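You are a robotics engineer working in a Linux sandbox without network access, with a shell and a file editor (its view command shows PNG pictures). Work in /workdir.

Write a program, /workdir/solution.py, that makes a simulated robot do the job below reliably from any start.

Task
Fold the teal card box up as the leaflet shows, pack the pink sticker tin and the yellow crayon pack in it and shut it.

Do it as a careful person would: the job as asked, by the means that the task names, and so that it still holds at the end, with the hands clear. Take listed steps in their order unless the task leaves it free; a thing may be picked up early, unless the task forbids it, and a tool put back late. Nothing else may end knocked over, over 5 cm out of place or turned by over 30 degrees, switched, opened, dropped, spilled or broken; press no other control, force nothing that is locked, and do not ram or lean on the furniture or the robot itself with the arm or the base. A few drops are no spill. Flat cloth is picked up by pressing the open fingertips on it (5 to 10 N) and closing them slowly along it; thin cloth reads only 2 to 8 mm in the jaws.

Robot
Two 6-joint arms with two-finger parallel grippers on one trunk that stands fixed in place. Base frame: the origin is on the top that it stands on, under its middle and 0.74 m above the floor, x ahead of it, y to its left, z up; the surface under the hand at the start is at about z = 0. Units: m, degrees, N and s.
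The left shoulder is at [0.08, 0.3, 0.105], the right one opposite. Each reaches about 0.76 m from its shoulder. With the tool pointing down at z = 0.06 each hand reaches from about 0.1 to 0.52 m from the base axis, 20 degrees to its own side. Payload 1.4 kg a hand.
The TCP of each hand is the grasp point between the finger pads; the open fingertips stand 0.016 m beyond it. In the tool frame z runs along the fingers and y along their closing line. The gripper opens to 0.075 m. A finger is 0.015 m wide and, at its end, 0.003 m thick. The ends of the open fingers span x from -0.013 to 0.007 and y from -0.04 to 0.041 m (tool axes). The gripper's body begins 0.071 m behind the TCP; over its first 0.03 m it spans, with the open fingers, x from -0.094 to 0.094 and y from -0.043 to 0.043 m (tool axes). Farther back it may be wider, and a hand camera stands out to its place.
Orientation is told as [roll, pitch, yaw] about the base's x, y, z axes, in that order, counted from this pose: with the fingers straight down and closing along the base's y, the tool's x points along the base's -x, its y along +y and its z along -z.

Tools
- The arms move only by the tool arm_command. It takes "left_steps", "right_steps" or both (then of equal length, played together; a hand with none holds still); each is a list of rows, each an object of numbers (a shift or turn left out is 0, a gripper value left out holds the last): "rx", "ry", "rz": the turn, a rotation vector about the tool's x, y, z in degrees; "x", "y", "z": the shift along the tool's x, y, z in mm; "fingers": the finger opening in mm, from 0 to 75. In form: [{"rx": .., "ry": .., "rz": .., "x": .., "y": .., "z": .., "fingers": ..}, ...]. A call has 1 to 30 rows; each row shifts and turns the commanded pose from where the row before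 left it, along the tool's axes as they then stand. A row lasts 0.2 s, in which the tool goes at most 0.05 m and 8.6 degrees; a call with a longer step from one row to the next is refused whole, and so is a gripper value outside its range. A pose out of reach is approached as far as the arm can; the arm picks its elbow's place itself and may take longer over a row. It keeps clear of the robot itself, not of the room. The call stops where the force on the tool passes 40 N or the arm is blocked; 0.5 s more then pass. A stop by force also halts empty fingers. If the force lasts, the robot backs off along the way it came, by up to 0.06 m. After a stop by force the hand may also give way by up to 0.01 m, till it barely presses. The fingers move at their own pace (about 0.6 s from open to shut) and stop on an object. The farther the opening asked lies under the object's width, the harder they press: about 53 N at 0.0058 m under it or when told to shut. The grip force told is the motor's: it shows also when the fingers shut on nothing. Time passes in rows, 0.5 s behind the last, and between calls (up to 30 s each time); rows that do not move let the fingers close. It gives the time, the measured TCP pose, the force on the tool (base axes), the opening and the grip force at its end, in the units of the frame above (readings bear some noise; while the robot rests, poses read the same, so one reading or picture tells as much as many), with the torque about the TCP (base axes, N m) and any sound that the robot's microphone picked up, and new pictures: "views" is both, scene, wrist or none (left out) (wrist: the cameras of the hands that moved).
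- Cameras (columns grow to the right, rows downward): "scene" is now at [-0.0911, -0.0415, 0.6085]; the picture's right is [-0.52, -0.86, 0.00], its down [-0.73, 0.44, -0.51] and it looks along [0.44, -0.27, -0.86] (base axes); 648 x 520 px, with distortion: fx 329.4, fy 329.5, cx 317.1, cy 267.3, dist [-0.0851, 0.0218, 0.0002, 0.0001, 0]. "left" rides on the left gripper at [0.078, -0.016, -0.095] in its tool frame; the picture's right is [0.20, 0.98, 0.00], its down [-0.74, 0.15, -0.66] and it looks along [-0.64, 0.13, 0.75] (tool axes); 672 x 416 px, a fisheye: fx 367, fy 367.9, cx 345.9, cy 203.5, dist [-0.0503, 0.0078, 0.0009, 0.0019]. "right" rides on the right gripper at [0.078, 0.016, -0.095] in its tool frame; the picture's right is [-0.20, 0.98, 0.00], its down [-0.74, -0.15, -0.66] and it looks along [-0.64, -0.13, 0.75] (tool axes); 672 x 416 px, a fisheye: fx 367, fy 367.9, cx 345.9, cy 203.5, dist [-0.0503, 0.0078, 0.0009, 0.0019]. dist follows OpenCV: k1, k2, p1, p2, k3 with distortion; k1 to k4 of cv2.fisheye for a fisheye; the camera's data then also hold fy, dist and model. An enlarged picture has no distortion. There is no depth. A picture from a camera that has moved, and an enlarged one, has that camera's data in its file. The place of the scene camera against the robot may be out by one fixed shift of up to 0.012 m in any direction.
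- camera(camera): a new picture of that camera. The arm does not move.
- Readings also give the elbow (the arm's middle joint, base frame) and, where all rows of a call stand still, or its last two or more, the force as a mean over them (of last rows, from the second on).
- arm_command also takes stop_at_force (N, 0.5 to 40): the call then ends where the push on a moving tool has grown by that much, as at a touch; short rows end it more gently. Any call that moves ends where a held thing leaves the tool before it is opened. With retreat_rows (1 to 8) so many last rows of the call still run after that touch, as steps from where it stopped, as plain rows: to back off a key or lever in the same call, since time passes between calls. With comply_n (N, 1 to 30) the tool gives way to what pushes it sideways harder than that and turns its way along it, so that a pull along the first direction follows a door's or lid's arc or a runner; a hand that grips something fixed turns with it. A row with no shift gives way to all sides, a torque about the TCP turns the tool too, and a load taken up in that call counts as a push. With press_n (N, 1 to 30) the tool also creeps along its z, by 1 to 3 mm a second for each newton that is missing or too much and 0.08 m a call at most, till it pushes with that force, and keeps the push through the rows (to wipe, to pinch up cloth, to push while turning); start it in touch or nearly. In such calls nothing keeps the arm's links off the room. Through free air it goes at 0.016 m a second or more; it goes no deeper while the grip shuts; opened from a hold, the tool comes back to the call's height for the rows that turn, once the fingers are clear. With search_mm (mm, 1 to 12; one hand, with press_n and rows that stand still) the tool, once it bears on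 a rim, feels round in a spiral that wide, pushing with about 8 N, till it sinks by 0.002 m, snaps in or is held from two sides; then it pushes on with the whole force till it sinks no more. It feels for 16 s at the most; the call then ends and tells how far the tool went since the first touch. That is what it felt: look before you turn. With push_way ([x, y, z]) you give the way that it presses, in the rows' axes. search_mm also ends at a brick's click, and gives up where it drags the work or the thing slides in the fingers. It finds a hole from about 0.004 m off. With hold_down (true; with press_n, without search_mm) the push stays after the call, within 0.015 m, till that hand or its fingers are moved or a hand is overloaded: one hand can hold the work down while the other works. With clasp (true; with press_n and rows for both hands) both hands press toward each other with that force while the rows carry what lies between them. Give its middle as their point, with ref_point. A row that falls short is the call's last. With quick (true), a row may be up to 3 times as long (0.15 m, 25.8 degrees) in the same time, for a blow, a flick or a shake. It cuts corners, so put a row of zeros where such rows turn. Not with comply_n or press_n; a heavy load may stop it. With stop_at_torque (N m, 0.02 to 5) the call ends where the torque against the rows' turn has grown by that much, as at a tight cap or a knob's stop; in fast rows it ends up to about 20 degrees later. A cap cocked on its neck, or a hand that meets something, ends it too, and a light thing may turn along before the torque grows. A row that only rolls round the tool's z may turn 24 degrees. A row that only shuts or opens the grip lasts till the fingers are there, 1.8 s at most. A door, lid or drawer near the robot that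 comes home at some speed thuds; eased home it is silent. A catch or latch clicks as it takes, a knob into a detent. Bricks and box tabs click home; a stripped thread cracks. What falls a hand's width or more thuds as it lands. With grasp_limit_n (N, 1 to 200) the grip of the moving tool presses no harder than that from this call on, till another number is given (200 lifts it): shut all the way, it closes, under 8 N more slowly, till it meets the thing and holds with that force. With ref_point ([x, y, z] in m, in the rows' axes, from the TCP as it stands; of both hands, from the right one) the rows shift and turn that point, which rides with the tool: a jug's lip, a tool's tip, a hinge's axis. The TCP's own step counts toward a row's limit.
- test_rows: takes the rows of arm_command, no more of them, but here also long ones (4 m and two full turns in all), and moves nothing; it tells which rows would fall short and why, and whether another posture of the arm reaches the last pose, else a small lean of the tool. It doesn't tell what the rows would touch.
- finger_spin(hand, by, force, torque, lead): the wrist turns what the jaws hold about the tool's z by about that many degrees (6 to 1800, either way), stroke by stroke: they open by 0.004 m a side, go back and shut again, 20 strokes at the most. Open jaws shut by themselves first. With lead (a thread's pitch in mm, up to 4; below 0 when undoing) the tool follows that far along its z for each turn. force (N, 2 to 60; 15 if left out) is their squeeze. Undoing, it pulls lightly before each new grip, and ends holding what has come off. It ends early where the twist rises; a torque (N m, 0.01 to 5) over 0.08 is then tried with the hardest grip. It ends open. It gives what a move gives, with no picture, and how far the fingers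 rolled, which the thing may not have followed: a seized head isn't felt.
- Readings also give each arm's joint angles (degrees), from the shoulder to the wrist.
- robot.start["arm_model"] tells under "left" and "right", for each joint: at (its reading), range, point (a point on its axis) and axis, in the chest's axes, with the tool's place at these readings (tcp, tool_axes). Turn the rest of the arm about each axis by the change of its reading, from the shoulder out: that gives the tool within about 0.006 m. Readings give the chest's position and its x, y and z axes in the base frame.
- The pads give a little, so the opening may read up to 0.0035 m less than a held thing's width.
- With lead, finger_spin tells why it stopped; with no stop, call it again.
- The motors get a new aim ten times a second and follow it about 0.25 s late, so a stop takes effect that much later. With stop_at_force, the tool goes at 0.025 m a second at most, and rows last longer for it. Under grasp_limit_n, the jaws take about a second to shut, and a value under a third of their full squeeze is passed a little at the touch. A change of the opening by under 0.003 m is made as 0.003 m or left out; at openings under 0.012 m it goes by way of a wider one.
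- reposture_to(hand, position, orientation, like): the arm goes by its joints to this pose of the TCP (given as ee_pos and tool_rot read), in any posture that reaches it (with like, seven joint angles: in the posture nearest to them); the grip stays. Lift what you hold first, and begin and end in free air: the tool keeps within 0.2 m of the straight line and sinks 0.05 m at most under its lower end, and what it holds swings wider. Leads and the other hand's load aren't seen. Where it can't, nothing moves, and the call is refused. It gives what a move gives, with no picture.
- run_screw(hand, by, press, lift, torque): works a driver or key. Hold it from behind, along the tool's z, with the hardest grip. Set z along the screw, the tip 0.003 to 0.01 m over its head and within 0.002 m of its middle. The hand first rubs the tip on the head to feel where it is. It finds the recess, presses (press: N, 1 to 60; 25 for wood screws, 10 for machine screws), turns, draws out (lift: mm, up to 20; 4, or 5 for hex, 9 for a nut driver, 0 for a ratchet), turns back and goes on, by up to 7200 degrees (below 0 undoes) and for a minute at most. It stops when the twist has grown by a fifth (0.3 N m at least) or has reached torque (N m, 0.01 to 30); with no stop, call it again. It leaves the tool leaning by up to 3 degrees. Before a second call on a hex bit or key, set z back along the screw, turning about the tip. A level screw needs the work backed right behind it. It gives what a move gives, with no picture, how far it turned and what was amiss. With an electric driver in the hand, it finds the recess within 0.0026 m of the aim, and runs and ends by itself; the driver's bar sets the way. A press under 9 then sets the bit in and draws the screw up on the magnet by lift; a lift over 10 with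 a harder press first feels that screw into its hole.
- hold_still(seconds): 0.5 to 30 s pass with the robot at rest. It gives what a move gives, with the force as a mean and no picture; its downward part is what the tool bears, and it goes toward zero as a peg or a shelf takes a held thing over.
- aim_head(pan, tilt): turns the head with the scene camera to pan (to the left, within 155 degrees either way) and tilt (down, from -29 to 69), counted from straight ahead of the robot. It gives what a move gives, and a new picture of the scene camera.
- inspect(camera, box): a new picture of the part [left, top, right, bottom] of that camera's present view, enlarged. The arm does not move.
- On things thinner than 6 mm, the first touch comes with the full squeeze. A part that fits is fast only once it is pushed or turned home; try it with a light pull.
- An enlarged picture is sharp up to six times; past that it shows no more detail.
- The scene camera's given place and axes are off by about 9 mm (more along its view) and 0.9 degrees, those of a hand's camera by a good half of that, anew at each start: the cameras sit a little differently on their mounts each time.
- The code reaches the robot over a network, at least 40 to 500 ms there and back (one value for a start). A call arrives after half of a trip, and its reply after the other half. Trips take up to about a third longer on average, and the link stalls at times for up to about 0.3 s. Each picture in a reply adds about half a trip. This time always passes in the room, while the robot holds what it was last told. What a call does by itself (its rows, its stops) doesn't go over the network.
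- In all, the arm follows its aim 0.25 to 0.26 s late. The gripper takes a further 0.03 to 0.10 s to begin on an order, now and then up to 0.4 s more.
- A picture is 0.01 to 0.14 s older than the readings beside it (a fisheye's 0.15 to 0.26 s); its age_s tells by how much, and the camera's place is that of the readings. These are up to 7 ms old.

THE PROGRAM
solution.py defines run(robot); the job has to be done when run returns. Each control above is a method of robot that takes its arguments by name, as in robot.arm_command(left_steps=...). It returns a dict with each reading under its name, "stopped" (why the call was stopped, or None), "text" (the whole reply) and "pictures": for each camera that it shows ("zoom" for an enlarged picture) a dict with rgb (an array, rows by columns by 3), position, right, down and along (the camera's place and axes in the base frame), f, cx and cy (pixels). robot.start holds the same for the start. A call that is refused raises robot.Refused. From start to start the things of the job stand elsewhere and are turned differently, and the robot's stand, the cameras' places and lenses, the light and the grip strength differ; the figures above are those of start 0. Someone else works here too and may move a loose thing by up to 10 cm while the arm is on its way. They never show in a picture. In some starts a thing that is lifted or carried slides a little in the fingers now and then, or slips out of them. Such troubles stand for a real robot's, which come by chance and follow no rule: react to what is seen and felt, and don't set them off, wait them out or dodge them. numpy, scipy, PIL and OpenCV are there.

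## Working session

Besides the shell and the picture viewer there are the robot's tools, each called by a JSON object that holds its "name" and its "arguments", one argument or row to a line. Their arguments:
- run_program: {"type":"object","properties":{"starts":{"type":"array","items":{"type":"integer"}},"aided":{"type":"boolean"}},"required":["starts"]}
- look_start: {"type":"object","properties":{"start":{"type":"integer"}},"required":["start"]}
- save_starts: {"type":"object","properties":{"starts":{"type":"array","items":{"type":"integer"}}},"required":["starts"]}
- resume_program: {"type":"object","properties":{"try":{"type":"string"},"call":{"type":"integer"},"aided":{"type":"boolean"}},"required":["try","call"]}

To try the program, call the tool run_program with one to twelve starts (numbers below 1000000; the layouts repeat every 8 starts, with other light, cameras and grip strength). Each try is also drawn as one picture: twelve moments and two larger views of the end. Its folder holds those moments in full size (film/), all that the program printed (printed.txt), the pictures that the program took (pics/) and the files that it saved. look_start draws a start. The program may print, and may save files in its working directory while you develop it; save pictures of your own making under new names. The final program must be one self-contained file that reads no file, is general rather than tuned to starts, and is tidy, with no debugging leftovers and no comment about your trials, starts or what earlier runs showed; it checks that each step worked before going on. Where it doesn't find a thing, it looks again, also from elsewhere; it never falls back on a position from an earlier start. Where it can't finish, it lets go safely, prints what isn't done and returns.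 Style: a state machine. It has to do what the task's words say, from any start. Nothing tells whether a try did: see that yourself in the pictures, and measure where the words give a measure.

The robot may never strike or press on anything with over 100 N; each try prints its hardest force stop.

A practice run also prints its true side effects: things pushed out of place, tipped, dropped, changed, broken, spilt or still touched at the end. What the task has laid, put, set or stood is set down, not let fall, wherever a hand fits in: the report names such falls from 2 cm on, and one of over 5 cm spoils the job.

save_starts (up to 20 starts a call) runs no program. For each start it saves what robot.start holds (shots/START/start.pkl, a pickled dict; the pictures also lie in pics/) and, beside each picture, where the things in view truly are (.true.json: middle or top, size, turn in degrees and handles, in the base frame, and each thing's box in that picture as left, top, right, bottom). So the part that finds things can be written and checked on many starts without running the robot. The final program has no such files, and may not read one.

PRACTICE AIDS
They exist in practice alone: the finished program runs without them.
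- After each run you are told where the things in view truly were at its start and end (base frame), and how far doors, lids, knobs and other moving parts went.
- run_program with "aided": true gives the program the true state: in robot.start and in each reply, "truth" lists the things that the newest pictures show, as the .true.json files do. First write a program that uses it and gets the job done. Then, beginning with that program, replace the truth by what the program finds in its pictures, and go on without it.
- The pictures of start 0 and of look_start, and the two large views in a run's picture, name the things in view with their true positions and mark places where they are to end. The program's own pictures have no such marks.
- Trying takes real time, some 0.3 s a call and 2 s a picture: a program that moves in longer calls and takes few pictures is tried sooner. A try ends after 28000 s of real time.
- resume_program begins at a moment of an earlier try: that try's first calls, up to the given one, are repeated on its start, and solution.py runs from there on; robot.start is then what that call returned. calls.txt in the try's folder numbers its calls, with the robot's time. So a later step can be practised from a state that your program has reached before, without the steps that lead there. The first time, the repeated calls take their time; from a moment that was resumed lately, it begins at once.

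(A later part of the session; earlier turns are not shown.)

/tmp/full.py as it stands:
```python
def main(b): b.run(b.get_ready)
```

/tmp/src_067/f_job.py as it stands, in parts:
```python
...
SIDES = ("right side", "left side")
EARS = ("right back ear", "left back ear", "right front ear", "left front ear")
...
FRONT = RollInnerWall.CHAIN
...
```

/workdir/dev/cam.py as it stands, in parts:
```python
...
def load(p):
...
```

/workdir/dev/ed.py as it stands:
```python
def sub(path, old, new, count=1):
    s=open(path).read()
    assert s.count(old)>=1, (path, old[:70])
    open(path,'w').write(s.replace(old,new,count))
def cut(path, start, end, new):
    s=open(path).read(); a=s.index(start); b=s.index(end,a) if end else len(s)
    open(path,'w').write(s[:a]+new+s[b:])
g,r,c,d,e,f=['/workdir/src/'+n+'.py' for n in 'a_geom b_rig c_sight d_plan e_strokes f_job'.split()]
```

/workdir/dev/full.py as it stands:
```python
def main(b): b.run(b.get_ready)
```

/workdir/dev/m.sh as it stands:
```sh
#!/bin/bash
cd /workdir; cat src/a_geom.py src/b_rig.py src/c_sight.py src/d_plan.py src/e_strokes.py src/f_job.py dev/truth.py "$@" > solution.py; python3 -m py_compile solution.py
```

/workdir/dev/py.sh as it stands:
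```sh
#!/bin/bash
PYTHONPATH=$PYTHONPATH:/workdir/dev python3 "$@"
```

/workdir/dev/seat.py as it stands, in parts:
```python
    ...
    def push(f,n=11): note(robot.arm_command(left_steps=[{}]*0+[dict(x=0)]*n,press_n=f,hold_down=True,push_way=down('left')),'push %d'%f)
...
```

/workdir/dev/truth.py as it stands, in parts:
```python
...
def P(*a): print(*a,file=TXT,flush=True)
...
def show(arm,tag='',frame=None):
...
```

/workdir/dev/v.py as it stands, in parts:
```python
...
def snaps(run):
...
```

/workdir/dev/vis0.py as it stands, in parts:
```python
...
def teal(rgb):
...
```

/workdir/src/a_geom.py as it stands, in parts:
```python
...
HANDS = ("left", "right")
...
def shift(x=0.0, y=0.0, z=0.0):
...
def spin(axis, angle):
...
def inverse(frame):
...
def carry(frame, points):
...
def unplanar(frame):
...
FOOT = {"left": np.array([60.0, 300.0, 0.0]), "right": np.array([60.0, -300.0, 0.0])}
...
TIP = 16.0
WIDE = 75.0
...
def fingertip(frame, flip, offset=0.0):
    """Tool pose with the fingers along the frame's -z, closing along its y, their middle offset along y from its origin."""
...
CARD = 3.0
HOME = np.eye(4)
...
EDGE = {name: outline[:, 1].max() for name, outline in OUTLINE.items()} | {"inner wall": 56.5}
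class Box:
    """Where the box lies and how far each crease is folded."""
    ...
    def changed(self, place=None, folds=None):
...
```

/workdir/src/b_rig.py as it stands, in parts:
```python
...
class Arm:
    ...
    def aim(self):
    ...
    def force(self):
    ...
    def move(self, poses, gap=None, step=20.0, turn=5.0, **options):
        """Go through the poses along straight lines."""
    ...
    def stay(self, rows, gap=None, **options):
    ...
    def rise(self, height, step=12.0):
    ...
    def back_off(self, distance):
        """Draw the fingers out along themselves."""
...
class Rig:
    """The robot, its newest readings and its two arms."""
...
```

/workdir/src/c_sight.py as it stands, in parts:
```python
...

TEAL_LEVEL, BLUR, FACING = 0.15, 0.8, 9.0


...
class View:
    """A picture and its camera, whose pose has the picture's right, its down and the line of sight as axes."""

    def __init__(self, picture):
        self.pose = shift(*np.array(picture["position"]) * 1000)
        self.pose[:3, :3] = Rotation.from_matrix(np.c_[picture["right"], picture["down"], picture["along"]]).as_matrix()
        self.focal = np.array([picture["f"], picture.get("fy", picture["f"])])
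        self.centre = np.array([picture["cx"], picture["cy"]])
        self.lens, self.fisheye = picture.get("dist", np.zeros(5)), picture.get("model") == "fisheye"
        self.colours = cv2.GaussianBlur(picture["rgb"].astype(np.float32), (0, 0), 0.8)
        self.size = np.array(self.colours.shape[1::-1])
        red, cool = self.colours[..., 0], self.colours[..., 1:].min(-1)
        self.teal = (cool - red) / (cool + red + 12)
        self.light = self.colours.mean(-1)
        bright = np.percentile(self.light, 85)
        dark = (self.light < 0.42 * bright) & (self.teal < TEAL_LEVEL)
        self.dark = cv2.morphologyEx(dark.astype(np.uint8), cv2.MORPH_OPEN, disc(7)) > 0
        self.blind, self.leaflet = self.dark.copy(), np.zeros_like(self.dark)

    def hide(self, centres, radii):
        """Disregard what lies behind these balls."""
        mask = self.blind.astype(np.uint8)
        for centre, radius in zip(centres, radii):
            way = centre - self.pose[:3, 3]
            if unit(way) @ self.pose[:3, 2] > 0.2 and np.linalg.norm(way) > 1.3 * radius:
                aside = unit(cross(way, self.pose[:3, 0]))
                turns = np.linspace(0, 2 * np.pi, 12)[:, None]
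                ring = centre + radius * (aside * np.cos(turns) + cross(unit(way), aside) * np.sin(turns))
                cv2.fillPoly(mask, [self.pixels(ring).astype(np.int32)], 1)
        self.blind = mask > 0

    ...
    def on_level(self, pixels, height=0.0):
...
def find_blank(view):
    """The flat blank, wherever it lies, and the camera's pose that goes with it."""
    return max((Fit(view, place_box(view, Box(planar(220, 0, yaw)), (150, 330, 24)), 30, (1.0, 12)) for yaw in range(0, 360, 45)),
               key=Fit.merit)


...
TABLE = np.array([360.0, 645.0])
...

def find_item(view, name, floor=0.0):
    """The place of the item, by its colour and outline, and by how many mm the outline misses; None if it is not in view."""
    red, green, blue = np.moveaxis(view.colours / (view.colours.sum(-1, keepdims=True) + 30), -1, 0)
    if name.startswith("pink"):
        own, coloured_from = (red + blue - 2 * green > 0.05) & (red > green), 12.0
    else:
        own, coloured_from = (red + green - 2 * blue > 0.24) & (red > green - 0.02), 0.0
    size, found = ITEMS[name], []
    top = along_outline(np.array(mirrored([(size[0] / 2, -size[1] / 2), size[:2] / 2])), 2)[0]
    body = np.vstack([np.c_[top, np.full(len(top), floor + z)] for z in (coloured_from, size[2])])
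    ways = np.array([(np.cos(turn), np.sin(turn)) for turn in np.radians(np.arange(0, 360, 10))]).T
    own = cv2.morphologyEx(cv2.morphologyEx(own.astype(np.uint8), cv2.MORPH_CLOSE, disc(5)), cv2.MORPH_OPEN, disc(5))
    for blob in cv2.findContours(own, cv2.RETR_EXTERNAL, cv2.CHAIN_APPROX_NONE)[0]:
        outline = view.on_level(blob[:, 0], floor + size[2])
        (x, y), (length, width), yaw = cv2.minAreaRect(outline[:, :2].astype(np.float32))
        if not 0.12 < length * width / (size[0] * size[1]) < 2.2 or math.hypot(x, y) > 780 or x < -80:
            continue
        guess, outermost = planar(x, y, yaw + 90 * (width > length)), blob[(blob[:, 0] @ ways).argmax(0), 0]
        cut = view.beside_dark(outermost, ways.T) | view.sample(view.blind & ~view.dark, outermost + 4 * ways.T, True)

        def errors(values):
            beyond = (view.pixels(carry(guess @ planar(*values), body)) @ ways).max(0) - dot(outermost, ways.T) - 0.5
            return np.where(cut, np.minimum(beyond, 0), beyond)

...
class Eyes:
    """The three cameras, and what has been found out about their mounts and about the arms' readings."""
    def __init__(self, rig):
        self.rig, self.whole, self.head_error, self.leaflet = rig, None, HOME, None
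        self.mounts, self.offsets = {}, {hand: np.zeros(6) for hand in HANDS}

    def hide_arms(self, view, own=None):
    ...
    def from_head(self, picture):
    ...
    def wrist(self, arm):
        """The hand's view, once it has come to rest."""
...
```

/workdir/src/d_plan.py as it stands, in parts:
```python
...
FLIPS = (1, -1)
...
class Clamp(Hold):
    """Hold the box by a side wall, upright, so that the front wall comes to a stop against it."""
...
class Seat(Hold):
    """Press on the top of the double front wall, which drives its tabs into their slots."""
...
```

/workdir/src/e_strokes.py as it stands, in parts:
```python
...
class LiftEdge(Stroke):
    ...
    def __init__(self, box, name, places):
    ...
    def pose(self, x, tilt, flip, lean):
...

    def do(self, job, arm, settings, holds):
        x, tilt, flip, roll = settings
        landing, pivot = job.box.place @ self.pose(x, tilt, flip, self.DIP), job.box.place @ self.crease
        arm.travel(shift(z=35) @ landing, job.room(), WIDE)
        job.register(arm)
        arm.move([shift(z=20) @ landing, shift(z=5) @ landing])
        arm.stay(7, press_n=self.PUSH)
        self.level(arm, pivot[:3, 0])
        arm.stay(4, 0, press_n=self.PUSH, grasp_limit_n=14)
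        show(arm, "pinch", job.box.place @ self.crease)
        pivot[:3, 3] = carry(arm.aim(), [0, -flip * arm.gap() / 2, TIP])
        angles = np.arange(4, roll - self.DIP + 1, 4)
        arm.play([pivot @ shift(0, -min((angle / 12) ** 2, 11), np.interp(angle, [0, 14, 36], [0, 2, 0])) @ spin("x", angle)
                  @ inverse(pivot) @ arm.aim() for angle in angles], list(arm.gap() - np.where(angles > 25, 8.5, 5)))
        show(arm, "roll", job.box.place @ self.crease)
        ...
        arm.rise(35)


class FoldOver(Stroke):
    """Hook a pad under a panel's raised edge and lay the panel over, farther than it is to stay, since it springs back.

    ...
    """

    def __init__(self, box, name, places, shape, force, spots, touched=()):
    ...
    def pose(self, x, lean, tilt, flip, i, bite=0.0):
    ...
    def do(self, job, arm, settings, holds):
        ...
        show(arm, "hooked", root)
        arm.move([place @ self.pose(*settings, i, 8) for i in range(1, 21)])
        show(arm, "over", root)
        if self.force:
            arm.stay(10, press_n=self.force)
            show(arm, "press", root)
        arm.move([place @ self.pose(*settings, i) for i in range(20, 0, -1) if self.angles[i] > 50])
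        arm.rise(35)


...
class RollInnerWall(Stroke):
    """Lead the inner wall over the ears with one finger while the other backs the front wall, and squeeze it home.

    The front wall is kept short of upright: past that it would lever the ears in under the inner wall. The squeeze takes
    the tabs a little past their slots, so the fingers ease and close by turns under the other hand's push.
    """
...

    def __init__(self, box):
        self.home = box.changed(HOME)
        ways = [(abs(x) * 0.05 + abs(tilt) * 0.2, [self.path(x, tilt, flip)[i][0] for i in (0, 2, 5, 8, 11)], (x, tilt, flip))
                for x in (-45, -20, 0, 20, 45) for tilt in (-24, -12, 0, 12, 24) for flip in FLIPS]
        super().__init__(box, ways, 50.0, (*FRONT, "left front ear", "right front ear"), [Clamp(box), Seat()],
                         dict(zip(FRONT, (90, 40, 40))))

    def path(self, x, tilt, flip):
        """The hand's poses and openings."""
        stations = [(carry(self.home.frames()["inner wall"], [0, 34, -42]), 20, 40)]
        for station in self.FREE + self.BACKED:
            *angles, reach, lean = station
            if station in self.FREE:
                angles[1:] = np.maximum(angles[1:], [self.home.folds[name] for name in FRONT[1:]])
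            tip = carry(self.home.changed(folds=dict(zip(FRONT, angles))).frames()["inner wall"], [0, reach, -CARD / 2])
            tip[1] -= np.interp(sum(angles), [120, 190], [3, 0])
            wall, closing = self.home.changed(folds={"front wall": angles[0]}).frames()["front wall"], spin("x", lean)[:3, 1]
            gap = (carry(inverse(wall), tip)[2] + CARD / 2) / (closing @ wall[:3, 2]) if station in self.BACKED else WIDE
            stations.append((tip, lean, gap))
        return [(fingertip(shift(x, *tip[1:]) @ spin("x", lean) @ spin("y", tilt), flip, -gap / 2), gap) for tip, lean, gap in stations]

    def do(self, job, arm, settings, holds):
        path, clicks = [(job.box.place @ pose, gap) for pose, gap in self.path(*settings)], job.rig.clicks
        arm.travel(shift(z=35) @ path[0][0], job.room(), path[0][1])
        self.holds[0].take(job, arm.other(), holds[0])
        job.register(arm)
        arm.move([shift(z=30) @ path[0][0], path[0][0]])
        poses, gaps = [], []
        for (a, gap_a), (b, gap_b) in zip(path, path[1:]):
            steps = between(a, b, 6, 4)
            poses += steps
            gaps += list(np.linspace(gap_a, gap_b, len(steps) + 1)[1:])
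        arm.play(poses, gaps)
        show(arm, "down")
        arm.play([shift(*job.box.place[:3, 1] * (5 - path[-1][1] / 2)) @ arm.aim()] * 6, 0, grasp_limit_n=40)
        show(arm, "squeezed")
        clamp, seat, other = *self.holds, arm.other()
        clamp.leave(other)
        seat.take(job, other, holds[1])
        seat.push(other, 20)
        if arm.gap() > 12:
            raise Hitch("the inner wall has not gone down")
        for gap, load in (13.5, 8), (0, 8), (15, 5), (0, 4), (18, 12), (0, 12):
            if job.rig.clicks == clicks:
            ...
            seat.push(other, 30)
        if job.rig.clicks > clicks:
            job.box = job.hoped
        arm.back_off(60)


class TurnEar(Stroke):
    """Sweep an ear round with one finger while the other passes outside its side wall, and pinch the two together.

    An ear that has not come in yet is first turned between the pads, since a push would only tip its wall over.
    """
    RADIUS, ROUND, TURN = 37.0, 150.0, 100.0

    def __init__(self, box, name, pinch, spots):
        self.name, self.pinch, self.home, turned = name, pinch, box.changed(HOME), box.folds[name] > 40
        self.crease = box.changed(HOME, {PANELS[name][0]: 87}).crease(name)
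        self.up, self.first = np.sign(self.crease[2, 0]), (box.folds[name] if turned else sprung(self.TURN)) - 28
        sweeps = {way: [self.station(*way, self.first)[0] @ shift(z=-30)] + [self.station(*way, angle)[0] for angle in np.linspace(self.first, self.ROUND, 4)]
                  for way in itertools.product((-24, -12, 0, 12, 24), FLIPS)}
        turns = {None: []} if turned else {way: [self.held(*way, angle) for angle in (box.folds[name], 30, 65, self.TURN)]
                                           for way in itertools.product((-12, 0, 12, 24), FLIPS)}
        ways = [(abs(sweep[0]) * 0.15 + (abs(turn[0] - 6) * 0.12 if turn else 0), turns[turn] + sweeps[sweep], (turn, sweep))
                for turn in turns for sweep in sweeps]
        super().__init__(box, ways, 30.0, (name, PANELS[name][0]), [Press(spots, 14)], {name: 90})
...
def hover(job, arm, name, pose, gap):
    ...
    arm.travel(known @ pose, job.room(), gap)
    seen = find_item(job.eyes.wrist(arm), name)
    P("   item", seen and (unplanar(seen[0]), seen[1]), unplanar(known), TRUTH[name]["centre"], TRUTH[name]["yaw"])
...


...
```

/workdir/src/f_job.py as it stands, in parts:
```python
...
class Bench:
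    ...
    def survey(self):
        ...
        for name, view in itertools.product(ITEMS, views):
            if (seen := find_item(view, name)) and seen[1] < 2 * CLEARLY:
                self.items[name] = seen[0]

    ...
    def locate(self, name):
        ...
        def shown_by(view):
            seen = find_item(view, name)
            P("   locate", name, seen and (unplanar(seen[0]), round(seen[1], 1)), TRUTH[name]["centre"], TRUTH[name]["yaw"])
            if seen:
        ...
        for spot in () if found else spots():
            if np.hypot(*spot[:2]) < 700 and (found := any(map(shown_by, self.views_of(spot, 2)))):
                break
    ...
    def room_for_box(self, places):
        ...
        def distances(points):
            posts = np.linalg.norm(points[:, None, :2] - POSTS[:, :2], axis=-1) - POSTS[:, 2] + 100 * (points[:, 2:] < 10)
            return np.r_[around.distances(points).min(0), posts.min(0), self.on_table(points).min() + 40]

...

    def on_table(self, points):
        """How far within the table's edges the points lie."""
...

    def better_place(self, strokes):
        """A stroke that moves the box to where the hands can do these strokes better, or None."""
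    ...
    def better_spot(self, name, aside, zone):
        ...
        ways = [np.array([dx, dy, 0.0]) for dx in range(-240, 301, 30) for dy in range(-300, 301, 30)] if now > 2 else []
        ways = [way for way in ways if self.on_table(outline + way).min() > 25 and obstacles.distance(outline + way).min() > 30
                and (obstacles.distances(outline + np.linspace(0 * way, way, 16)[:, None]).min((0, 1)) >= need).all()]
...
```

```bash
cd /workdir; sed -n 1,215p src/a_geom.py
```

```text
import collections
import contextlib
import functools
import itertools
import math
import re

import cv2
import numpy as np
from scipy import optimize
from scipy.spatial import ConvexHull, cKDTree
from scipy.spatial.transform import Rotation

HANDS = ("left", "right")
OTHER = {"left": "right", "right": "left"}
CHANCE = np.random.default_rng(0)


# ---------------------------------------------------------------- frames (4 x 4, mm, degrees)

def shift(x=0.0, y=0.0, z=0.0):
    frame = np.eye(4)
    frame[:3, 3] = x, y, z
    return frame


def spin(axis, angle):
    i, j = {"x": (1, 2), "y": (2, 0), "z": (0, 1)}[axis]
    c, s = math.cos(math.radians(angle)), math.sin(math.radians(angle))
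    frame = np.eye(4)
    frame[i, i], frame[i, j], frame[j, i], frame[j, j] = c, -s, s, c
    return frame


def twist(vector):
    """Frame from a rotation vector and a shift."""
    frame = shift(*vector[3:6])
    frame[:3, :3] = cv2.Rodrigues(np.radians(vector[:3]))[0]
    return frame


def untwist(frame):
    return np.r_[Rotation.from_matrix(frame[:3, :3]).as_rotvec(degrees=True), frame[:3, 3]]


def inverse(frame):
    out = np.eye(4)
    out[:3, :3] = frame[:3, :3].T
    out[:3, 3] = -out[:3, :3] @ frame[:3, 3]
    return out


def carry(frame, points):
    return np.asarray(points, float) @ frame[:3, :3].T + frame[:3, 3]


def planar(x, y, yaw):
    return shift(x, y) @ spin("z", yaw)


def unplanar(frame):
    return np.array([frame[0, 3], frame[1, 3], math.degrees(math.atan2(frame[1, 0], frame[0, 0]))])


def between(a, b, step, turn):
    """Poses from a (left out) to b, at most step mm and turn degrees apart."""
    change = untwist(inverse(a) @ b)
    count = math.ceil(max(np.linalg.norm(change[3:]) / step, np.linalg.norm(change[:3]) / turn, 0.5) - 1e-6)
    return [a @ twist(change * (i + 1) / count) for i in range(count)]


def unit(vector):
    return vector / (np.linalg.norm(vector, axis=-1, keepdims=True) + 1e-12)


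def dot(a, b):
    return (a * b).sum(-1)


def cross(a, b):
    return a[..., [1, 2, 0]] * b[..., [2, 0, 1]] - a[..., [2, 0, 1]] * b[..., [1, 2, 0]]


# ---------------------------------------------------------------- the arms

FOOT = {"left": np.array([60.0, 300.0, 0.0]), "right": np.array([60.0, -300.0, 0.0])}
SHOULDER_OUT, SHOULDER_UP = 20.0, 105.0
UPPER_ARM, FOREARM, WRIST_LINK, ELBOW_BEND = 264.0, 252.2, 73.9, math.radians(13.76)
WRIST_IN_TOOL = np.array([-44.1, 0.0, -166.5])
JOINT_RANGE = np.array([[-148, 148], [-88, 118], [29, 175], [-88, 88], [-88, 88], [-118, 118]], float)
UP = np.array([0.0, 0.0, 1.0])
DOWN = np.diag([-1.0, 1.0, -1.0, 1.0])
TIP = 16.0
WIDE = 75.0


def arm_plane(azimuth):
    c, s = np.cos(azimuth), np.sin(azimuth)
    return np.stack([c, s, 0 * c], -1), np.stack([-s, c, 0 * c], -1)


def joints_for(hand, pose):
    """Joint angles for one tool pose or a stack of them."""
    x, z = pose[..., :3, 0], pose[..., :3, 2]
    wrist = pose[..., :3, 3] + pose[..., :3, :3] @ WRIST_IN_TOOL - FOOT[hand]
    azimuth = np.arctan2(wrist[..., 1], wrist[..., 0])
    out, side = arm_plane(azimuth)
    pitch = np.arctan2(dot(z, out), z[..., 2]) % (2 * np.pi)
    normal = out * np.cos(pitch)[..., None] - UP * np.sin(pitch)[..., None]
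    reach = dot(wrist, out) - SHOULDER_OUT - WRIST_LINK * np.sin(pitch)
    height = wrist[..., 2] - SHOULDER_UP - WRIST_LINK * np.cos(pitch)
    elbow = np.arccos(np.clip((reach ** 2 + height ** 2 - UPPER_ARM ** 2 - FOREARM ** 2) / (2 * UPPER_ARM * FOREARM), -1, 1))
    shoulder = np.arctan2(reach, height) - np.arctan2(FOREARM * np.sin(elbow), UPPER_ARM + FOREARM * np.cos(elbow))
    return np.degrees(np.stack([azimuth, shoulder, elbow + ELBOW_BEND, pitch - shoulder - elbow - ELBOW_BEND,
                                np.arcsin(np.clip(dot(z, side), -1, 1)),
                                np.arctan2(dot(x, cross(z, normal)), dot(x, normal))], -1))


def chain(hand, joints):
    """Tool pose, and for upper arm, forearm and wrist link the root, the direction and the inward normal."""
    q = np.radians(joints)[..., None]
    out, side = arm_plane(q[..., 0, 0])
    q2, q3, q4, q5, q6 = (q[..., i, :] for i in range(1, 6))
    root, links = FOOT[hand] + out * SHOULDER_OUT + UP * SHOULDER_UP, []
    for length, angle in (UPPER_ARM, q2), (FOREARM, q2 + q3 - ELBOW_BEND), (WRIST_LINK, q2 + q3 + q4):
        along, normal = out * np.sin(angle) + UP * np.cos(angle), out * np.cos(angle) - UP * np.sin(angle)
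        links.append(np.stack([root, along, normal], -2))
        root = root + length * along
    z = along * np.cos(q5) + side * np.sin(q5)
    x = normal * np.cos(q6) + cross(z, normal) * np.sin(q6)
    pose = np.zeros(z.shape[:-1] + (4, 4))
    pose[..., :3, :3] = np.stack([x, cross(z, x), z], -1)
    pose[..., :3, 3] = root - pose[..., :3, :3] @ WRIST_IN_TOOL
    pose[..., 3, 3] = 1.0
    return pose, links


def pose_at(hand, joints):
    return chain(hand, joints)[0]


def within_range(hand, joints):
    """These joint angles, or those within their ranges that bring the fingertips nearest to the same pose."""
    low, high = (JOINT_RANGE + [1.3, -1.3]).T
    if ((low <= joints) & (joints <= high)).all():
        return joints
    wanted = inverse(pose_at(hand, joints) @ shift(z=TIP))
    return optimize.least_squares(lambda angles: untwist(wanted @ pose_at(hand, angles) @ shift(z=TIP)) * [1.5, 1.5, 0.5, 1, 1, 1],
                                  np.clip(joints, low + 0.1, high - 0.1), bounds=(low, high), max_nfev=30).x


def joint_room(joints):
    return np.minimum(joints - JOINT_RANGE[:, 0], JOINT_RANGE[:, 1] - joints).min(-1)


# Balls that cover the robot, the radius last: x, y from the pad, z for a finger; x, y, z for the left hand; along and inward for a link.
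FINGER_BALLS = np.array([[0, 2, 11, 5], [-2, 3, 2, 7], [-6, 4, -9, 9], [-18, 5, -14, 8], [-6, 8, -27, 12], [-30, 8, -30, 12],
                         [-8, 13, -48, 15], [-35, 13, -50, 15], [-60, 13, -54, 13]], float)
HAND_BALLS = np.array([[x, y, -78, 17] for x in (-80, -44, -8) for y in (-30, 0, 30)]
                      + [[-44, 0, -105, 32], [-44, 0, -135, 32], [15, -5, -95, 12], [48, -10, -100, 12], [85, -17, -104, 22]], float)
LINK_BALLS = [np.array([[0, 0, 42], [55, 0, 42], [110, 0, 38], [165, 0, 38], [215, 0, 40], [264, 0, 48]], float),
              np.array([[40, -45, 40], [95, -40, 36], [150, -30, 34], [200, -18, 34], [252, 0, 38]], float),
              np.array([[37, -25, 36], [74, 0, 36], [74, -45, 34]], float)]
FINGER_COUNT = 2 * len(FINGER_BALLS)
HAND_COUNT = FINGER_COUNT + len(HAND_BALLS)
BALL_RADII = np.concatenate([FINGER_BALLS[:, 3], FINGER_BALLS[:, 3], HAND_BALLS[:, 3], *(link[:, 2] for link in LINK_BALLS)])


def hand_balls(poses, gap, camera_side):
    finger = FINGER_BALLS[:, :3] + [0, gap / 2, 0]
    local = np.vstack([finger, finger * [1, -1, 1], HAND_BALLS[:, :3] * np.where(HAND_BALLS[:, :1] > 0, [1, camera_side, 1], 1)])
    return local @ poses[..., :3, :3].swapaxes(-1, -2) + poses[..., None, :3, 3]


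def balls(hand, joints, gap):
    """Centres of the balls that cover an arm, for a stack of joint angles."""
    pose, links = chain(hand, joints)
    return np.concatenate([hand_balls(pose, gap, 1 if hand == "left" else -1)]
                          + [link[:, :1] + cover[:, :2] @ link[:, 1:] for link, cover in zip(links, LINK_BALLS)], 1)


def fingertip(frame, flip, offset=0.0):
    """Tool pose with the fingers along the frame's -z, closing along its y, their middle offset along y from its origin."""
    return frame @ shift(0, offset, TIP) @ spin("z", 0 if flip > 0 else 180) @ DOWN


# ---------------------------------------------------------------- the box

# Each panel has a frame on its crease: x along the crease, y out over the panel, z off its inner face.
# name: (parent, crease middle x, y, direction, outline)
def mirrored(half):
    return half + [(-x, y) for x, y in half[::-1]]


def ear(way):
    return [(way * x, y) for x, y in [(-25.6, 0), (-25.6, 60.4), (17.5, 60.4), (27.7, 40.5), (27.7, 0)]]


def wing(way):
    return [(way * x, y) for x, y in [(-71, 0), (-68.9, 9.5), (-61.9, 19.6), (-50.6, 29.7), (-34.8, 39.8), (-15.4, 49.4),
                                      (49.9, 49.4), (69.4, 0)]]


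SIDE = mirrored([(79.5, 0), (79.5, 58.2)])
PANELS = {
    "base": (None, 0, 0, 0, mirrored([(91.5, -81.5), (91.5, 81.5)])),
    "right side": ("base", 91.5, 0, -90, SIDE),
    "left side": ("base", -91.5, 0, 90, SIDE),
    "right front ear": ("right side", 77.9, 28.7, -90, ear(-1)),
    "right back ear": ("right side", -77.9, 28.7, 90, ear(1)),
    "left front ear": ("left side", -77.9, 28.7, 90, ear(1)),
    "left back ear": ("left side", 77.9, 28.7, -90, ear(-1)),
    "front wall": ("base", 0, -81.4, 180, mirrored([(93.3, 0), (93.3, 58)])),
    "wall top": ("front wall", 0, 58, 0, mirrored([(88.7, 0), (88.7, 6.8)])),
    "inner wall": ("wall top", 0, 6.8, 0, mirrored([(88.8, 0), (86, 56.5), (68, 56.5), (66.4, 59.5), (34.6, 59.5), (32.6, 56.5)])),
```

```bash
cd /workdir; cat > /tmp/tl.py <<'EOF'
from v import *
import glob
A=[]
for d in sorted(glob.glob('/workdir/runs/079_start*')+glob.glob('/workdir/runs/073_start*'),key=lambda s:int(s.split('start')[-1])):
    run=d.split('/')[-1]
    f=open(d+'/snaps2.pkl','rb'); seen={}
    for i in range(22):
        if not f.peek(1): break
        pics,r,T=pickle.load(f)
        for c,p in pics.items():
            if r['call']>60 or c=='zoom': continue
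            v=View(p|dict(rgb=cv2.imdecode(p['rgb'],1)))
            lo,hi=np.percentile(v.teal[~v.dark],[10,98]); m=(v.teal>(lo+hi)/2)&~v.dark
            col=np.median(v.colours[m],0)
            seen.setdefault(c,[]).append(np.r_[col[0]/col[1]*100,col[2]/col[1]*100,col[1],100*(hi-lo)])
    print(run,'  '.join('%s %s %s'%(c,np.round(x[0]).astype(int),np.round(np.median(x,0)[:2]).astype(int)) for c,x in seen.items())); A+=[x[0] for x in seen.values()]
print(np.median(A,0))
EOF
dev/py.sh /tmp/tl.py; grep -n "View(" src/*.py dev/v.py
```

```text
073_start16 scene [ 51  99 111  40] [50 99]  left [ 49  98 104  42] [50 98]  right [ 47 101 103  42] [ 48 101]
073_start17 scene [ 49  98 112  40] [49 98]  left [48 98 96 41] [49 98]  right [49 98 95 42] [49 98]
073_start18 scene [ 50 100 102  39] [ 50 100]  left [ 49 102  92  40] [ 49 102]  right [ 49 102  90  41] [ 49 102]
073_start19 scene [ 48 103 112  38] [ 48 103]  left [ 48 101 111  40] [ 48 101]  right [ 46 104  90  40] [ 46 104]
073_start20 scene [ 47 105 120  37] [ 47 105]  left [ 49 101 117  41] [ 50 101]  right [ 48 103  93  40] [ 49 103]
073_start21 scene [ 49  97 111  39] [49 97]  left [47 97 92 42] [47 97]  right [47 97 94 42] [48 97]
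073_start22 scene [50 94 99 40] [50 94]  left [50 94 88 42] [50 94]  right [ 49  97 101  41] [49 97]
073_start23 scene [ 49 100  94  40] [ 49 100]  left [ 49 101 103  41] [ 49 101]  right [ 49  98 109  41] [49 98]
079_start24 scene [ 51  97 100  40] [51 97]  left [ 48 100  93  42] [ 49 100]  right [ 50  98 127  41] [50 98]
079_start25 scene [ 49  98 125  39] [49 98]  left [ 49  99 125  41] [49 99]  right [48 98 96 41] [49 99]
079_start26 scene [ 45 104 113  38] [ 45 104]  left [ 45 106 106  39] [ 46 106]  right [ 45 107 107  38] [ 45 107]
079_start27 scene [ 58  93 119  39] [58 93]  left [ 51  97 105  41] [51 97]  right [ 50  99 111  41] [50 99]
079_start28 scene [50 96 74 41] [50 96]  left [52 94 95 41] [52 94]  right [50 96 84 42] [51 96]
079_start29 scene [49 98 99 39] [49 98]  left [ 49  99 108  41] [49 99]  right [ 49  98 105  41] [49 98]
079_start30 scene [50 99 97 39] [50 99]  left [49 99 82 42] [50 99]  right [50 99 90 42] [51 99]
079_start31 scene [ 57  91 101  39] [57 91]
079_start32 scene [ 49  97 114  40] [49 97]  left [ 48  97 113  42] [49 96]  right [ 51  94 122  42] [51 94]
079_start33 scene [ 50  94 109  39] [51 94]  left [ 50  97 107  41] [50 97]  right [49 96 80 41] [50 96]
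079_start34 scene [ 49 100  97  39] [ 49 100]  left [49 99 87 42] [50 99]  right [ 50 100 108  41] [50 99]
079_start39 scene [ 48 102  85  39] [ 48 101]  left [ 47 102  89  41] [ 47 102]  right [ 48 102  89  41] [ 48 102]
[ 49.1  98.4 101.4  40.6]
src/c_sight.py:481:        view = View(picture)
src/c_sight.py:499:        view = View(arm.stay(2, views="wrist")["pictures"][arm.hand])
dev/v.py:47:        v=View(p); arm=b.rig.arms[c]; v.pose=arm.pose()@e.mounts[c]; return e.hide_arms(v,arm)
```

```bash
cd /workdir; PYTHONPATH=dev python3 - <<'EOF'
from ed import *
# white balance
sub(c,'TEAL_LEVEL, BLUR, FACING = 0.15, 0.8, 9.0','TEAL_LEVEL, BLUR, FACING = 0.15, 0.8, 9.0\nCARD_COLOUR = np.array([0.49, 1.0, 0.985])')
sub(c,'def __init__(self, picture):','def __init__(self, picture, gains=1.0):')
sub(c,'cv2.GaussianBlur(picture["rgb"].astype(np.float32), (0, 0), 0.8)','cv2.GaussianBlur((picture["rgb"] * gains).astype(np.float32), (0, 0), 0.8)')
sub(c,'''    def hide(self, centres, radii):''','''    def balance(self):
        """The gains that take out the camera's colour cast, judged by the card; None if too little of it is in view."""
        low, high = np.percentile(self.teal[~self.dark], [10, 98])
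        colour = np.median(self.colours[(self.teal >= (low + high) / 2) & ~self.dark], 0)
        return CARD_COLOUR * colour[1] / colour if high - low > 0.32 else None

    def hide(self, centres, radii):''')
sub(c,'self.mounts, self.offsets = {}, {hand: np.zeros(6) for hand in HANDS}\n','''self.gains, self.mounts, self.offsets = {}, {}, {hand: np.zeros(6) for hand in HANDS}

    def balanced(self, camera, picture):
        if camera not in self.gains and (gains := View(picture).balance()) is not None:
            self.gains[camera] = gains
        return View(picture, self.gains.get(camera, 1.0))
''')
sub(c,'view = View(picture)\n','view = self.balanced("scene", picture)\n')
sub(c,'view = View(arm.stay(2, views="wrist")["pictures"][arm.hand])','view = self.balanced(arm.hand, arm.stay(2, views="wrist")["pictures"][arm.hand])')
sub(c,'for yaw in range(0, 360, 45)),','for yaw in range(0, 360, 30)),')
sub(c,'(150, 330, 24))','(150, 330, 18))')
# items anywhere on the table
sub(c,'def find_item(view, name, floor=0.0):','def within(table, points):\n    """How far within the table\'s edges the points lie."""\n    return (TABLE - np.abs(carry(inverse(table), points)[..., :2])).min(-1)\n\n\ndef find_item(view, name, table):')
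sub(c,'np.full(len(top), floor + z)','np.full(len(top), z)')
sub(c,'view.on_level(blob[:, 0], floor + size[2])','view.on_level(blob[:, 0], size[2])')
sub(c,'or math.hypot(x, y) > 780 or x < -80:','or within(table, [x, y, 0]) < -50:')
sub(e,'find_item(job.eyes.wrist(arm), name)','find_item(job.eyes.wrist(arm), name, job.table)')
sub(f,'(seen := find_item(view, name))','(seen := find_item(view, name, self.table))')
sub(f,'seen = find_item(view, name)\n','seen = find_item(view, name, self.table)\n')
sub(f,'if np.hypot(*spot[:2]) < 700 and','if min(np.linalg.norm(spot - foot) for foot in FOOT.values()) < 750 and')
cut(f,'    def on_table(self, points):','    def better_place','')
sub(f,'self.on_table(points).min()','within(self.table, points).min()')
sub(f,'self.on_table(outline + way)','within(self.table, outline + way)')
EOF
grep -n "def cut" -A8 dev/ed.py; grep -n "find_item\|on_table\|within(" src/*.py dev/*.py | cut -c1-140; grep -h "^leaflet" runs/079_*/out.txt runs/073_*/out.txt | sed 's/.*table//' 
```

```text
5:def cut(path, start, end, new):
6-    s=open(path).read(); a=s.index(start); b=s.index(end,a) if end else len(s)
7-    open(path,'w').write(s[:a]+new+s[b:])
8-g,r,c,d,e,f=['/workdir/src/'+n+'.py' for n in 'a_geom b_rig c_sight d_plan e_strokes f_job'.split()]
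src/c_sight.py:424:def within(table, points):
src/c_sight.py:429:def find_item(view, name, table):
src/c_sight.py:444:        if not 0.12 < length * width / (size[0] * size[1]) < 2.2 or within(table, [x, y, 0]) < -50:
src/e_strokes.py:465:    seen = find_item(job.eyes.wrist(arm), name, job.table)
src/f_job.py:50:            if (seen := find_item(view, name, self.table)) and seen[1] < 2 * CLEARLY:
src/f_job.py:142:            seen = find_item(view, name, self.table)
src/f_job.py:250:            return np.r_[around.distances(points).min(0), posts.min(0), within(self.table, points).min() + 40]
src/f_job.py:309:        ways = [way for way in ways if within(self.table, outline + way).min() > 25 and obstacles.distance(outline + way).m
dev/dry.py:49:b.eyes.wrist=lambda arm:None; S.find_item=lambda v,name:(b.items[name],0); Pack.is_held=lambda s,a:True; LiftEdge.level=lambda
dev/t.py:16:        r=find_item(v,n); print(r and '%.1f %s'%(r[1],(unplanar(r[0])-tr(n)+[0,0,90])%[1e9,1e9,180]*[0,0,1]-[0,0,90]+(unplanar(r
 [310.3 -86.6   1.3]
 [320.9 209.3   0.7]
 [314.2 199.5  -0.4]
 [310.2 223.6   2.9]
 [322.5 197.7  -0.5]
 [ 321.  -104.1    1.1]
 [308.5 -97.8   1.4]
 [ 318.5 -103.1    0.6]
 [319.3 204.8   1.5]
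 [319.4 170.3  -1. ]
 [ 292.7 -136.    43.5]
 [308.5 -96.7   0.8]
 [314.4 200.3   1.6]
 [319.2 189.5  -1.1]
 [312.1 200.3   1.4]
 [319.3 201.6   0.2]
 [ 323.6 -101.9    1. ]
 [ 307.  -105.     1.5]
 [ 291.2 -136.5   44.9]
```

```bash
cd /workdir; sed -i 's/def within(table/def on_table(table/; s/within(table, \[/on_table(table, [/' src/c_sight.py; sed -i 's/within(self.table/on_table(self.table/' src/f_job.py; sed -i 's/S.find_item=lambda v,name:/S.find_item=lambda v,name,table:/' dev/dry.py
PYTHONPATH=dev python3 - <<'EOF'
from ed import *
sub(e,'''        arm.move([place @ self.pose(*settings, i, 8) for i in range(1, 21)])
        show(arm, "over", root)
        if self.force:
            arm.stay(10, press_n=self.force)
            show(arm, "press", root)
''','''        self.lay(arm, [place @ self.pose(*settings, i, 8) for i in range(21)], root[:3, 1])
        if self.force:
            arm.stay(10, press_n=self.force)
            show(arm, "press", root)
''')
sub(e,'''    def do(self, job, arm, settings, holds):
        place, root = job.box.place, job.box.place @ self.root
''','''    def lay(self, arm, path, outward):
        """The wrist gives way to the crease's push; from the top of the arc on, the hand aims ahead by as much as it trails."""
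        trail = 0.0
        for low, high in ((0, 95), (95, 115), (115, 135), (135, 180)) if self.force else ((0, 180),):
            leads = [max(trail * np.interp(angle, [135, 170], [1, 0.5]) - np.interp(angle, [90, 130], [8, 0]), 0) for angle in self.angles]
            arm.move([shift(*-lead * outward) @ pose for angle, lead, pose in zip(self.angles, leads, path) if low < angle <= high])
            trail = min((carry(arm.pose(), [0, 0, TIP]) - carry(arm.aim(), [0, 0, TIP])) @ outward, 30)
            show(arm, "over %d" % high, root_of[0])

    def do(self, job, arm, settings, holds):
        place, root = job.box.place, job.box.place @ self.root
        root_of[0] = root  # P(
''')
sub(e,'''class FoldOver(Stroke):''','''root_of = [None]  # P(
class FoldOver(Stroke):''')
cut(e,'    def __init__(self, box):\n        self.home = box.changed(HOME)\n        ways = [(abs(x) * 0.05 + abs(tilt) * 0.2, [self.path','    def do(self, job, arm, settings, holds):\n        path, clicks','''    def __init__(self, box):
        self.home = box.changed(HOME)
        bent = box.folds["wall top"] + box.folds["inner wall"] > 80
        self.stations = (self.from_outside() if bent else self.from_above()) + [self.station(*station, True) for station in self.BACKED]
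        keys = np.linspace(0, len(self.stations) - 1, 5).astype(int)
        ways = [(abs(x) * 0.05 + abs(tilt) * 0.2, [self.path(x, tilt, flip)[i][0] for i in keys], (x, tilt, flip))
                for x in (-45, -20, 0, 20, 45) for tilt in (-24, -12, 0, 12, 24) for flip in FLIPS]
        super().__init__(box, ways, 50.0, (*FRONT, "left front ear", "right front ear"), [Clamp(box), Seat()],
                         dict(zip(FRONT, (90, 40, 40))))

    def station(self, wall, top, inner, reach, lean, backed):
        """The inner fingertip's place, the hand's lean and its opening."""
        frames = self.home.changed(folds=dict(zip(FRONT, (wall, top, inner)))).frames()
        tip = carry(frames["inner wall"], [0, reach, -CARD / 2])
        tip[1] -= np.interp(wall + top + inner, [120, 190], [3, 0])
        gap = (carry(inverse(frames["front wall"]), tip)[2] + CARD / 2) / (spin("x", lean)[:3, 1] @ frames["front wall"][:3, 2])
        return tip, lean, gap if backed else WIDE

    def from_above(self):
        """The inner finger draws the front wall up by the inner wall."""
        top, inner = (self.home.folds[name] for name in FRONT[1:])
        return [(carry(self.home.frames()["inner wall"], [0, 34, -42]), 20, 40)] + [
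            self.station(wall, max(least_top, top), max(least_inner, inner), reach, lean, False)
            for wall, least_top, least_inner, reach, lean in self.FREE]

    def from_outside(self):
        """An inner wall that is bent already would only fold under that finger, so the outer one pushes the front wall up."""
        def behind(wall, off, lean):
            edge = carry(self.home.changed(folds={"front wall": wall}).frames()["front wall"], [0, EDGE["front wall"], -CARD / 2])
            return edge + carry(spin("x", lean), [0, WIDE - off, -12]), lean, WIDE

        wall, top, inner = (self.home.folds[name] for name in FRONT)
        return [behind(wall, 12, 24), behind(max(wall, 70), -3, 24), behind(92, -4, 28), self.station(91, top, inner - 12, 52, 26, True),
                self.station(91, max(top, 42), max(inner, 58), 49, 18, True)]

    def path(self, x, tilt, flip):
        """The hand's poses and openings."""
        return [(fingertip(shift(x, *tip[1:]) @ spin("x", lean) @ spin("y", tilt), flip, -gap / 2), gap) for tip, lean, gap in self.stations]

''')
cut(e,'        for gap, load in (13.5, 8)','        if job.rig.clicks > clicks:','''        for gap in 9.0, 8.6, 9.4, 8.8, 8.2, 9.2:
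            if job.rig.clicks < clicks + 2:
                self.seat_tabs(arm, gap, lambda: job.rig.clicks < clicks + 2)
        arm.stay(2, 30, grasp_limit_n=200)
        if job.rig.clicks == clicks + 1:
            seat.push(other, 30)
''')
sub(e,'''        arm.back_off(60)


class TurnEar''','''        arm.back_off(60)

    @staticmethod
    def seat_tabs(arm, gap, is_loose):
        """Guide the tabs over their slots with pads that barely touch, and drive them down, at last with both hands."""
        other = arm.other()
        Seat.push(other, 5)
        arm.stay(3, 14, grasp_limit_n=200)
        arm.stay(3, gap)
        show(arm, "gap %.1f" % arm.rig.reply[arm.hand + "_gripper_force"])
        Seat.push(other, 30)
        if is_loose():
            other.rise(-np.clip((35 - other.force()[2]) / 2.4, 0, 2.5), step=1.3)
            show(other, "sunk")
            arm.rise(-5, step=2.5)
            show(arm, "sunk")
            arm.rise(5)


class TurnEar''')
sub(e,'''The front wall is kept short of upright: past that it would lever the ears in under the inner wall. The squeeze takes
    the tabs a little past their slots, so the fingers ease and close by turns under the other hand's push.''','''The front wall is kept short of upright: past that it would lever the ears in under the inner wall. A firm squeeze keeps
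    the tabs from sliding into their slots, so the fingers ease under the other hand's push.''')
EOF
cat > /tmp/ck.py <<'EOF'
from v import *
import importlib.util
b=Box(HOME,{n:90 for n in SIDES+EARS}|dict(zip(FRONT,(43,1,12))))
for folds in ((43,1,12),(51,29,70)):
    s=RollInnerWall(b.changed(folds=dict(zip(FRONT,folds))))
    for tip,lean,gap in s.stations: print(tip[1:],lean,round(gap,1),'outer',(tip-gap*spin('x',lean)[:3,1])[1:])
    print()
print(EDGE)
S=snaps('079_start31')
for c,p,r,T in S[:4]:
    rig=Rig(type('X',(),dict(start=r))); e=Eyes(rig); v=e.from_head(p)
    t=time.time(); f=find_blank(v); print(c,f.count,round(f.share,2),unplanar(f.box.place),time.time()-t,e.gains)
EOF
dev/m.sh dev/full.py; dev/py.sh /tmp/ck.py; grep -n "^-- Roll" -B1 runs/079_start2[567]/out.txt runs/079_start33/out.txt | cut -c1-190 | head -30
```

```text
[-182.5   50.5] 20 40 outer [-220.1   36.8]
[-128.8   86.9] 20 75.0 outer [-199.3   61.3]
[-98.4 105.5] 20 75.0 outer [-168.8   79.8]
[-62.8 107.9] 20 75.0 outer [-133.3   82.2]
[-47.9  99.4] 20 75.0 outer [-118.4   73.8]
[-34.7  85.2] 20 75.0 outer [-105.2   59.6]
[-27.4  68.4] 20 75.0 outer [-97.9  42.7]
[-26.9  57.2] 18 75.0 outer [-98.2  34.1]
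[-30.2  46.9] 14 54.3 outer [-82.9  33.8]
[-34.4  37.3] 9 49.1 outer [-82.9  29.7]
[-42.4  28.4] 4 40.6 outer [-82.9  25.6]
[-52.4  22.6] 0 30.5 outer [-82.9  22.6]

[-56.6  60.3] 24 75.0 outer [-125.1   29.8]
[-26.5  76.3] 24 75.0 outer [-95.   45.7]
[-5.5 86. ] 28 75.0 outer [-71.7  50.8]
[-25.6  68.7] 26 63.0 outer [-82.2  41.1]
[-30.1  46.7] 18 55.0 outer [-82.4  29.7]
[-30.2  46.9] 14 54.3 outer [-82.9  33.8]
[-34.4  37.3] 9 49.1 outer [-82.9  29.7]
[-42.4  28.4] 4 40.6 outer [-82.9  25.6]
[-52.4  22.6] 0 30.5 outer [-82.9  22.6]

{'base': np.float64(81.5), 'right side': np.float64(58.2), 'left side': np.float64(58.2), 'right front ear': np.float64(60.4), 'right back ear': np.float64(60.4), 'left front ear': np.float64(60.4), 'left back ear': np.float64(60.4), 'front wall': np.float64(58.0), 'wall top': np.float64(6.8), 'inner wall': 56.5, 'back wall': np.float64(58.2), 'lid': np.float64(153.2), 'right lid wing': np.float64(49.4), 'left lid wing': np.float64(49.4), 'lid flap': np.float64(49.6)}
scene 318 0.98 [ 272.5 -210.1   53. ] 1.7950539588928223 {'scene': array([0.9, 1. , 1.1])}
scene 152 0.98 [ 248.  -200.9   52.6] 1.7809937000274658 {'scene': array([0.9, 1. , 1.1])}
scene 315 0.96 [ 273.3 -215.5   52.9] 1.9160587787628174 {'scene': array([0.9, 1. , 1.1])}
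scene 322 0.98 [ 267.1 -205.9   52.8] 2.050691843032837 {'scene': array([0.9, 1. , 1.1])}
runs/079_start25/out.txt-157-   look 460 0.95 at [229. 102.  -5.] err [12.  -1.3 -0.3] iw+3 | ls=86 | STATE 415 14m
runs/079_start25/out.txt:158:-- RollInnerWall inner wall 7.6 right (-20, -24, 1) [90.4 20. ] [ 75. -76.] call 415
--
runs/079_start25/out.txt-194-   look 381 0.96 at [223. 127.  -1.] err [12.8 -1.3 -0. ]  |  | STATE 487 17m
runs/079_start25/out.txt:195:-- RollInnerWall inner wall 2.6 right (-20, -24, 1) [90.4 20. ] [ 75. -76.] call 487
--
runs/079_start25/out.txt-202-MOVE None -0.3
runs/079_start25/out.txt:203:-- RollInnerWall inner wall -0.3 right (-20, -24, 1) [90.4 20. ] [ 75. -76.] call 514
--
runs/079_start25/out.txt-232-MOVE None -7.5
runs/079_start25/out.txt:233:-- RollInnerWall inner wall -7.5 right (-45, -24, 1) [90.4 20. ] [ 75. -76.] call 590
--
runs/079_start25/out.txt-241-MOVE None 2.4
runs/079_start25/out.txt:242:-- RollInnerWall inner wall 2.4 right (-45, -24, 1) [90.4 20. ] [ 75. -76.] call 616
--
runs/079_start25/out.txt-253-MOVE None -1.8
runs/079_start25/out.txt:254:-- RollInnerWall inner wall -1.8 right (-45, -24, 1) [90.4 20. ] [ 75. -76.] call 653
--
runs/079_start25/out.txt-265-MOVE None -0.1
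runs/079_start25/out.txt:266:-- RollInnerWall inner wall -0.1 right (-45, -24, 1) [90.4 20. ] [ 75. -76.] call 689
--
runs/079_start25/out.txt-295-MOVE None -5.7
runs/079_start25/out.txt:296:-- RollInnerWall inner wall -5.7 right (-45, -24, 1) [90.4 20. ] [ 75. -76.] call 765
--
runs/079_start25/out.txt-305-MOVE None 1.3
runs/079_start25/out.txt:306:-- RollInnerWall inner wall 1.3 right (-45, -24, 1) [90.4 45. ] [ 75. -76.] call 792
--
runs/079_start25/out.txt-321-MOVE None -2.4
runs/079_start25/out.txt:322:-- RollInnerWall inner wall -2.4 right (-45, -24, 1) [90.4 20. ] [ 75. -76.] call 830
--
```

```bash
cd /workdir; sed -i 's/behind(92, -4, 28)/behind(92, 1, 28)/' src/e_strokes.py; cat /tmp/x.py; dev/m.sh /tmp/x.py; time dev/dryall.sh 1 2>&1 | tail -30 | cut -c1-200
```

```text
def main(b): pass
L0 30s LE r 20 r;FO r 13 r;->280,40,-28;C 18 r;LE l 20 r;FO l 15 l;TE r back 16 l;TE l back 16 l;LE inner 19 l;TE r front 16 r;TE l front 16 r;FO inner 15 r;->305,67,-11;C 20 l;RIW 11 r;->289,36,22;C 

L1 101s =>303,-367;Slide pack 14 r;=>220,-245;Slide tin 7 l;=>460,-305;Slide tin 14 r;=>460,-365;Slide tin 14 r;LE r 20 l;FO r 15 l;LE l 18 l;FO l 3 r;->201,105,12;C 20 l;TE r back 17 l;->245,15,22;C 

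L2 102s =>249,-381;Slide pack 14 r;=>277,-287;Slide tin 13 r;=>279,-381;Slide pack 14 r;LE r 20 l;FO r 12 l;->296,53,34;C 18 l;LE l 20 l;FO l 17 r;TE r back 16 l;TE l back 16 l;LE inner 19 r;->255,33,

L3 90s =>270,-345;Slide pack 14 r;=>359,-228;Slide tin 7 r;=>419,-348;Slide tin 14 r;LE r 20 l;FO r 13 l;->245,1,42;C 20 l;LE l 20 l;FO l 18 r;TE r back 16 l;->270,-5,30;C 20 l;TE l back 17 l;LE inner

L4 49s =>315,-350;Slide pack 14 r;=>441,-279;Slide tin 14 r;=>471,-369;Slide tin 14 r;LE r 20 l;FO r 14 l;->251,-17,45;C 20 l;LE l 20 l;FO l 18 r;TE r back 16 l;->271,-26,33;C 20 r;TE l back 15 l;LE i

L5 23s =>72,-516;Slide tin 14 r;LE r 20 r;FO r 16 r;->235,15,27;C 16 r;LE l 18 l;FO l 12 r;TE r back 16 l;TE l back 7 l;LE inner 19 r;TE r front 16 r;TE l front 16 r;FO inner 6 r;RIW 6 r;->299,-56,23;

L6 26s LE r 20 r;FO r 9 r;->278,112,-9;C 16 l;LE l 15 l;FO l 10 r;TE r back 13 l;->279,109,-18;C 20 l;TE l back 16 l;LE inner 19 l;TE r front 14 r;TE l front 16 r;FO inner 14 r;->275,114,-9;C 20 l;RIW

L7 48s LE r 19 r;FO r 7 l;->278,-277,50;C 20 r;LE l 14 r;FO l 12 r;->233,-158,38;C 20 r;TE r back 16 l;->243,-140,38;TE l back -12 None;!HITCH turn_ears no hand can reach;->235,-130,38;C 20 r;TE l bac

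real	4m17.540s
user	7m53.211s
sys	0m1.367s
```

```bash
cd /workdir; dev/m.sh dev/full.py; cp -r src bak/src_086
```

```text
(no output)
```

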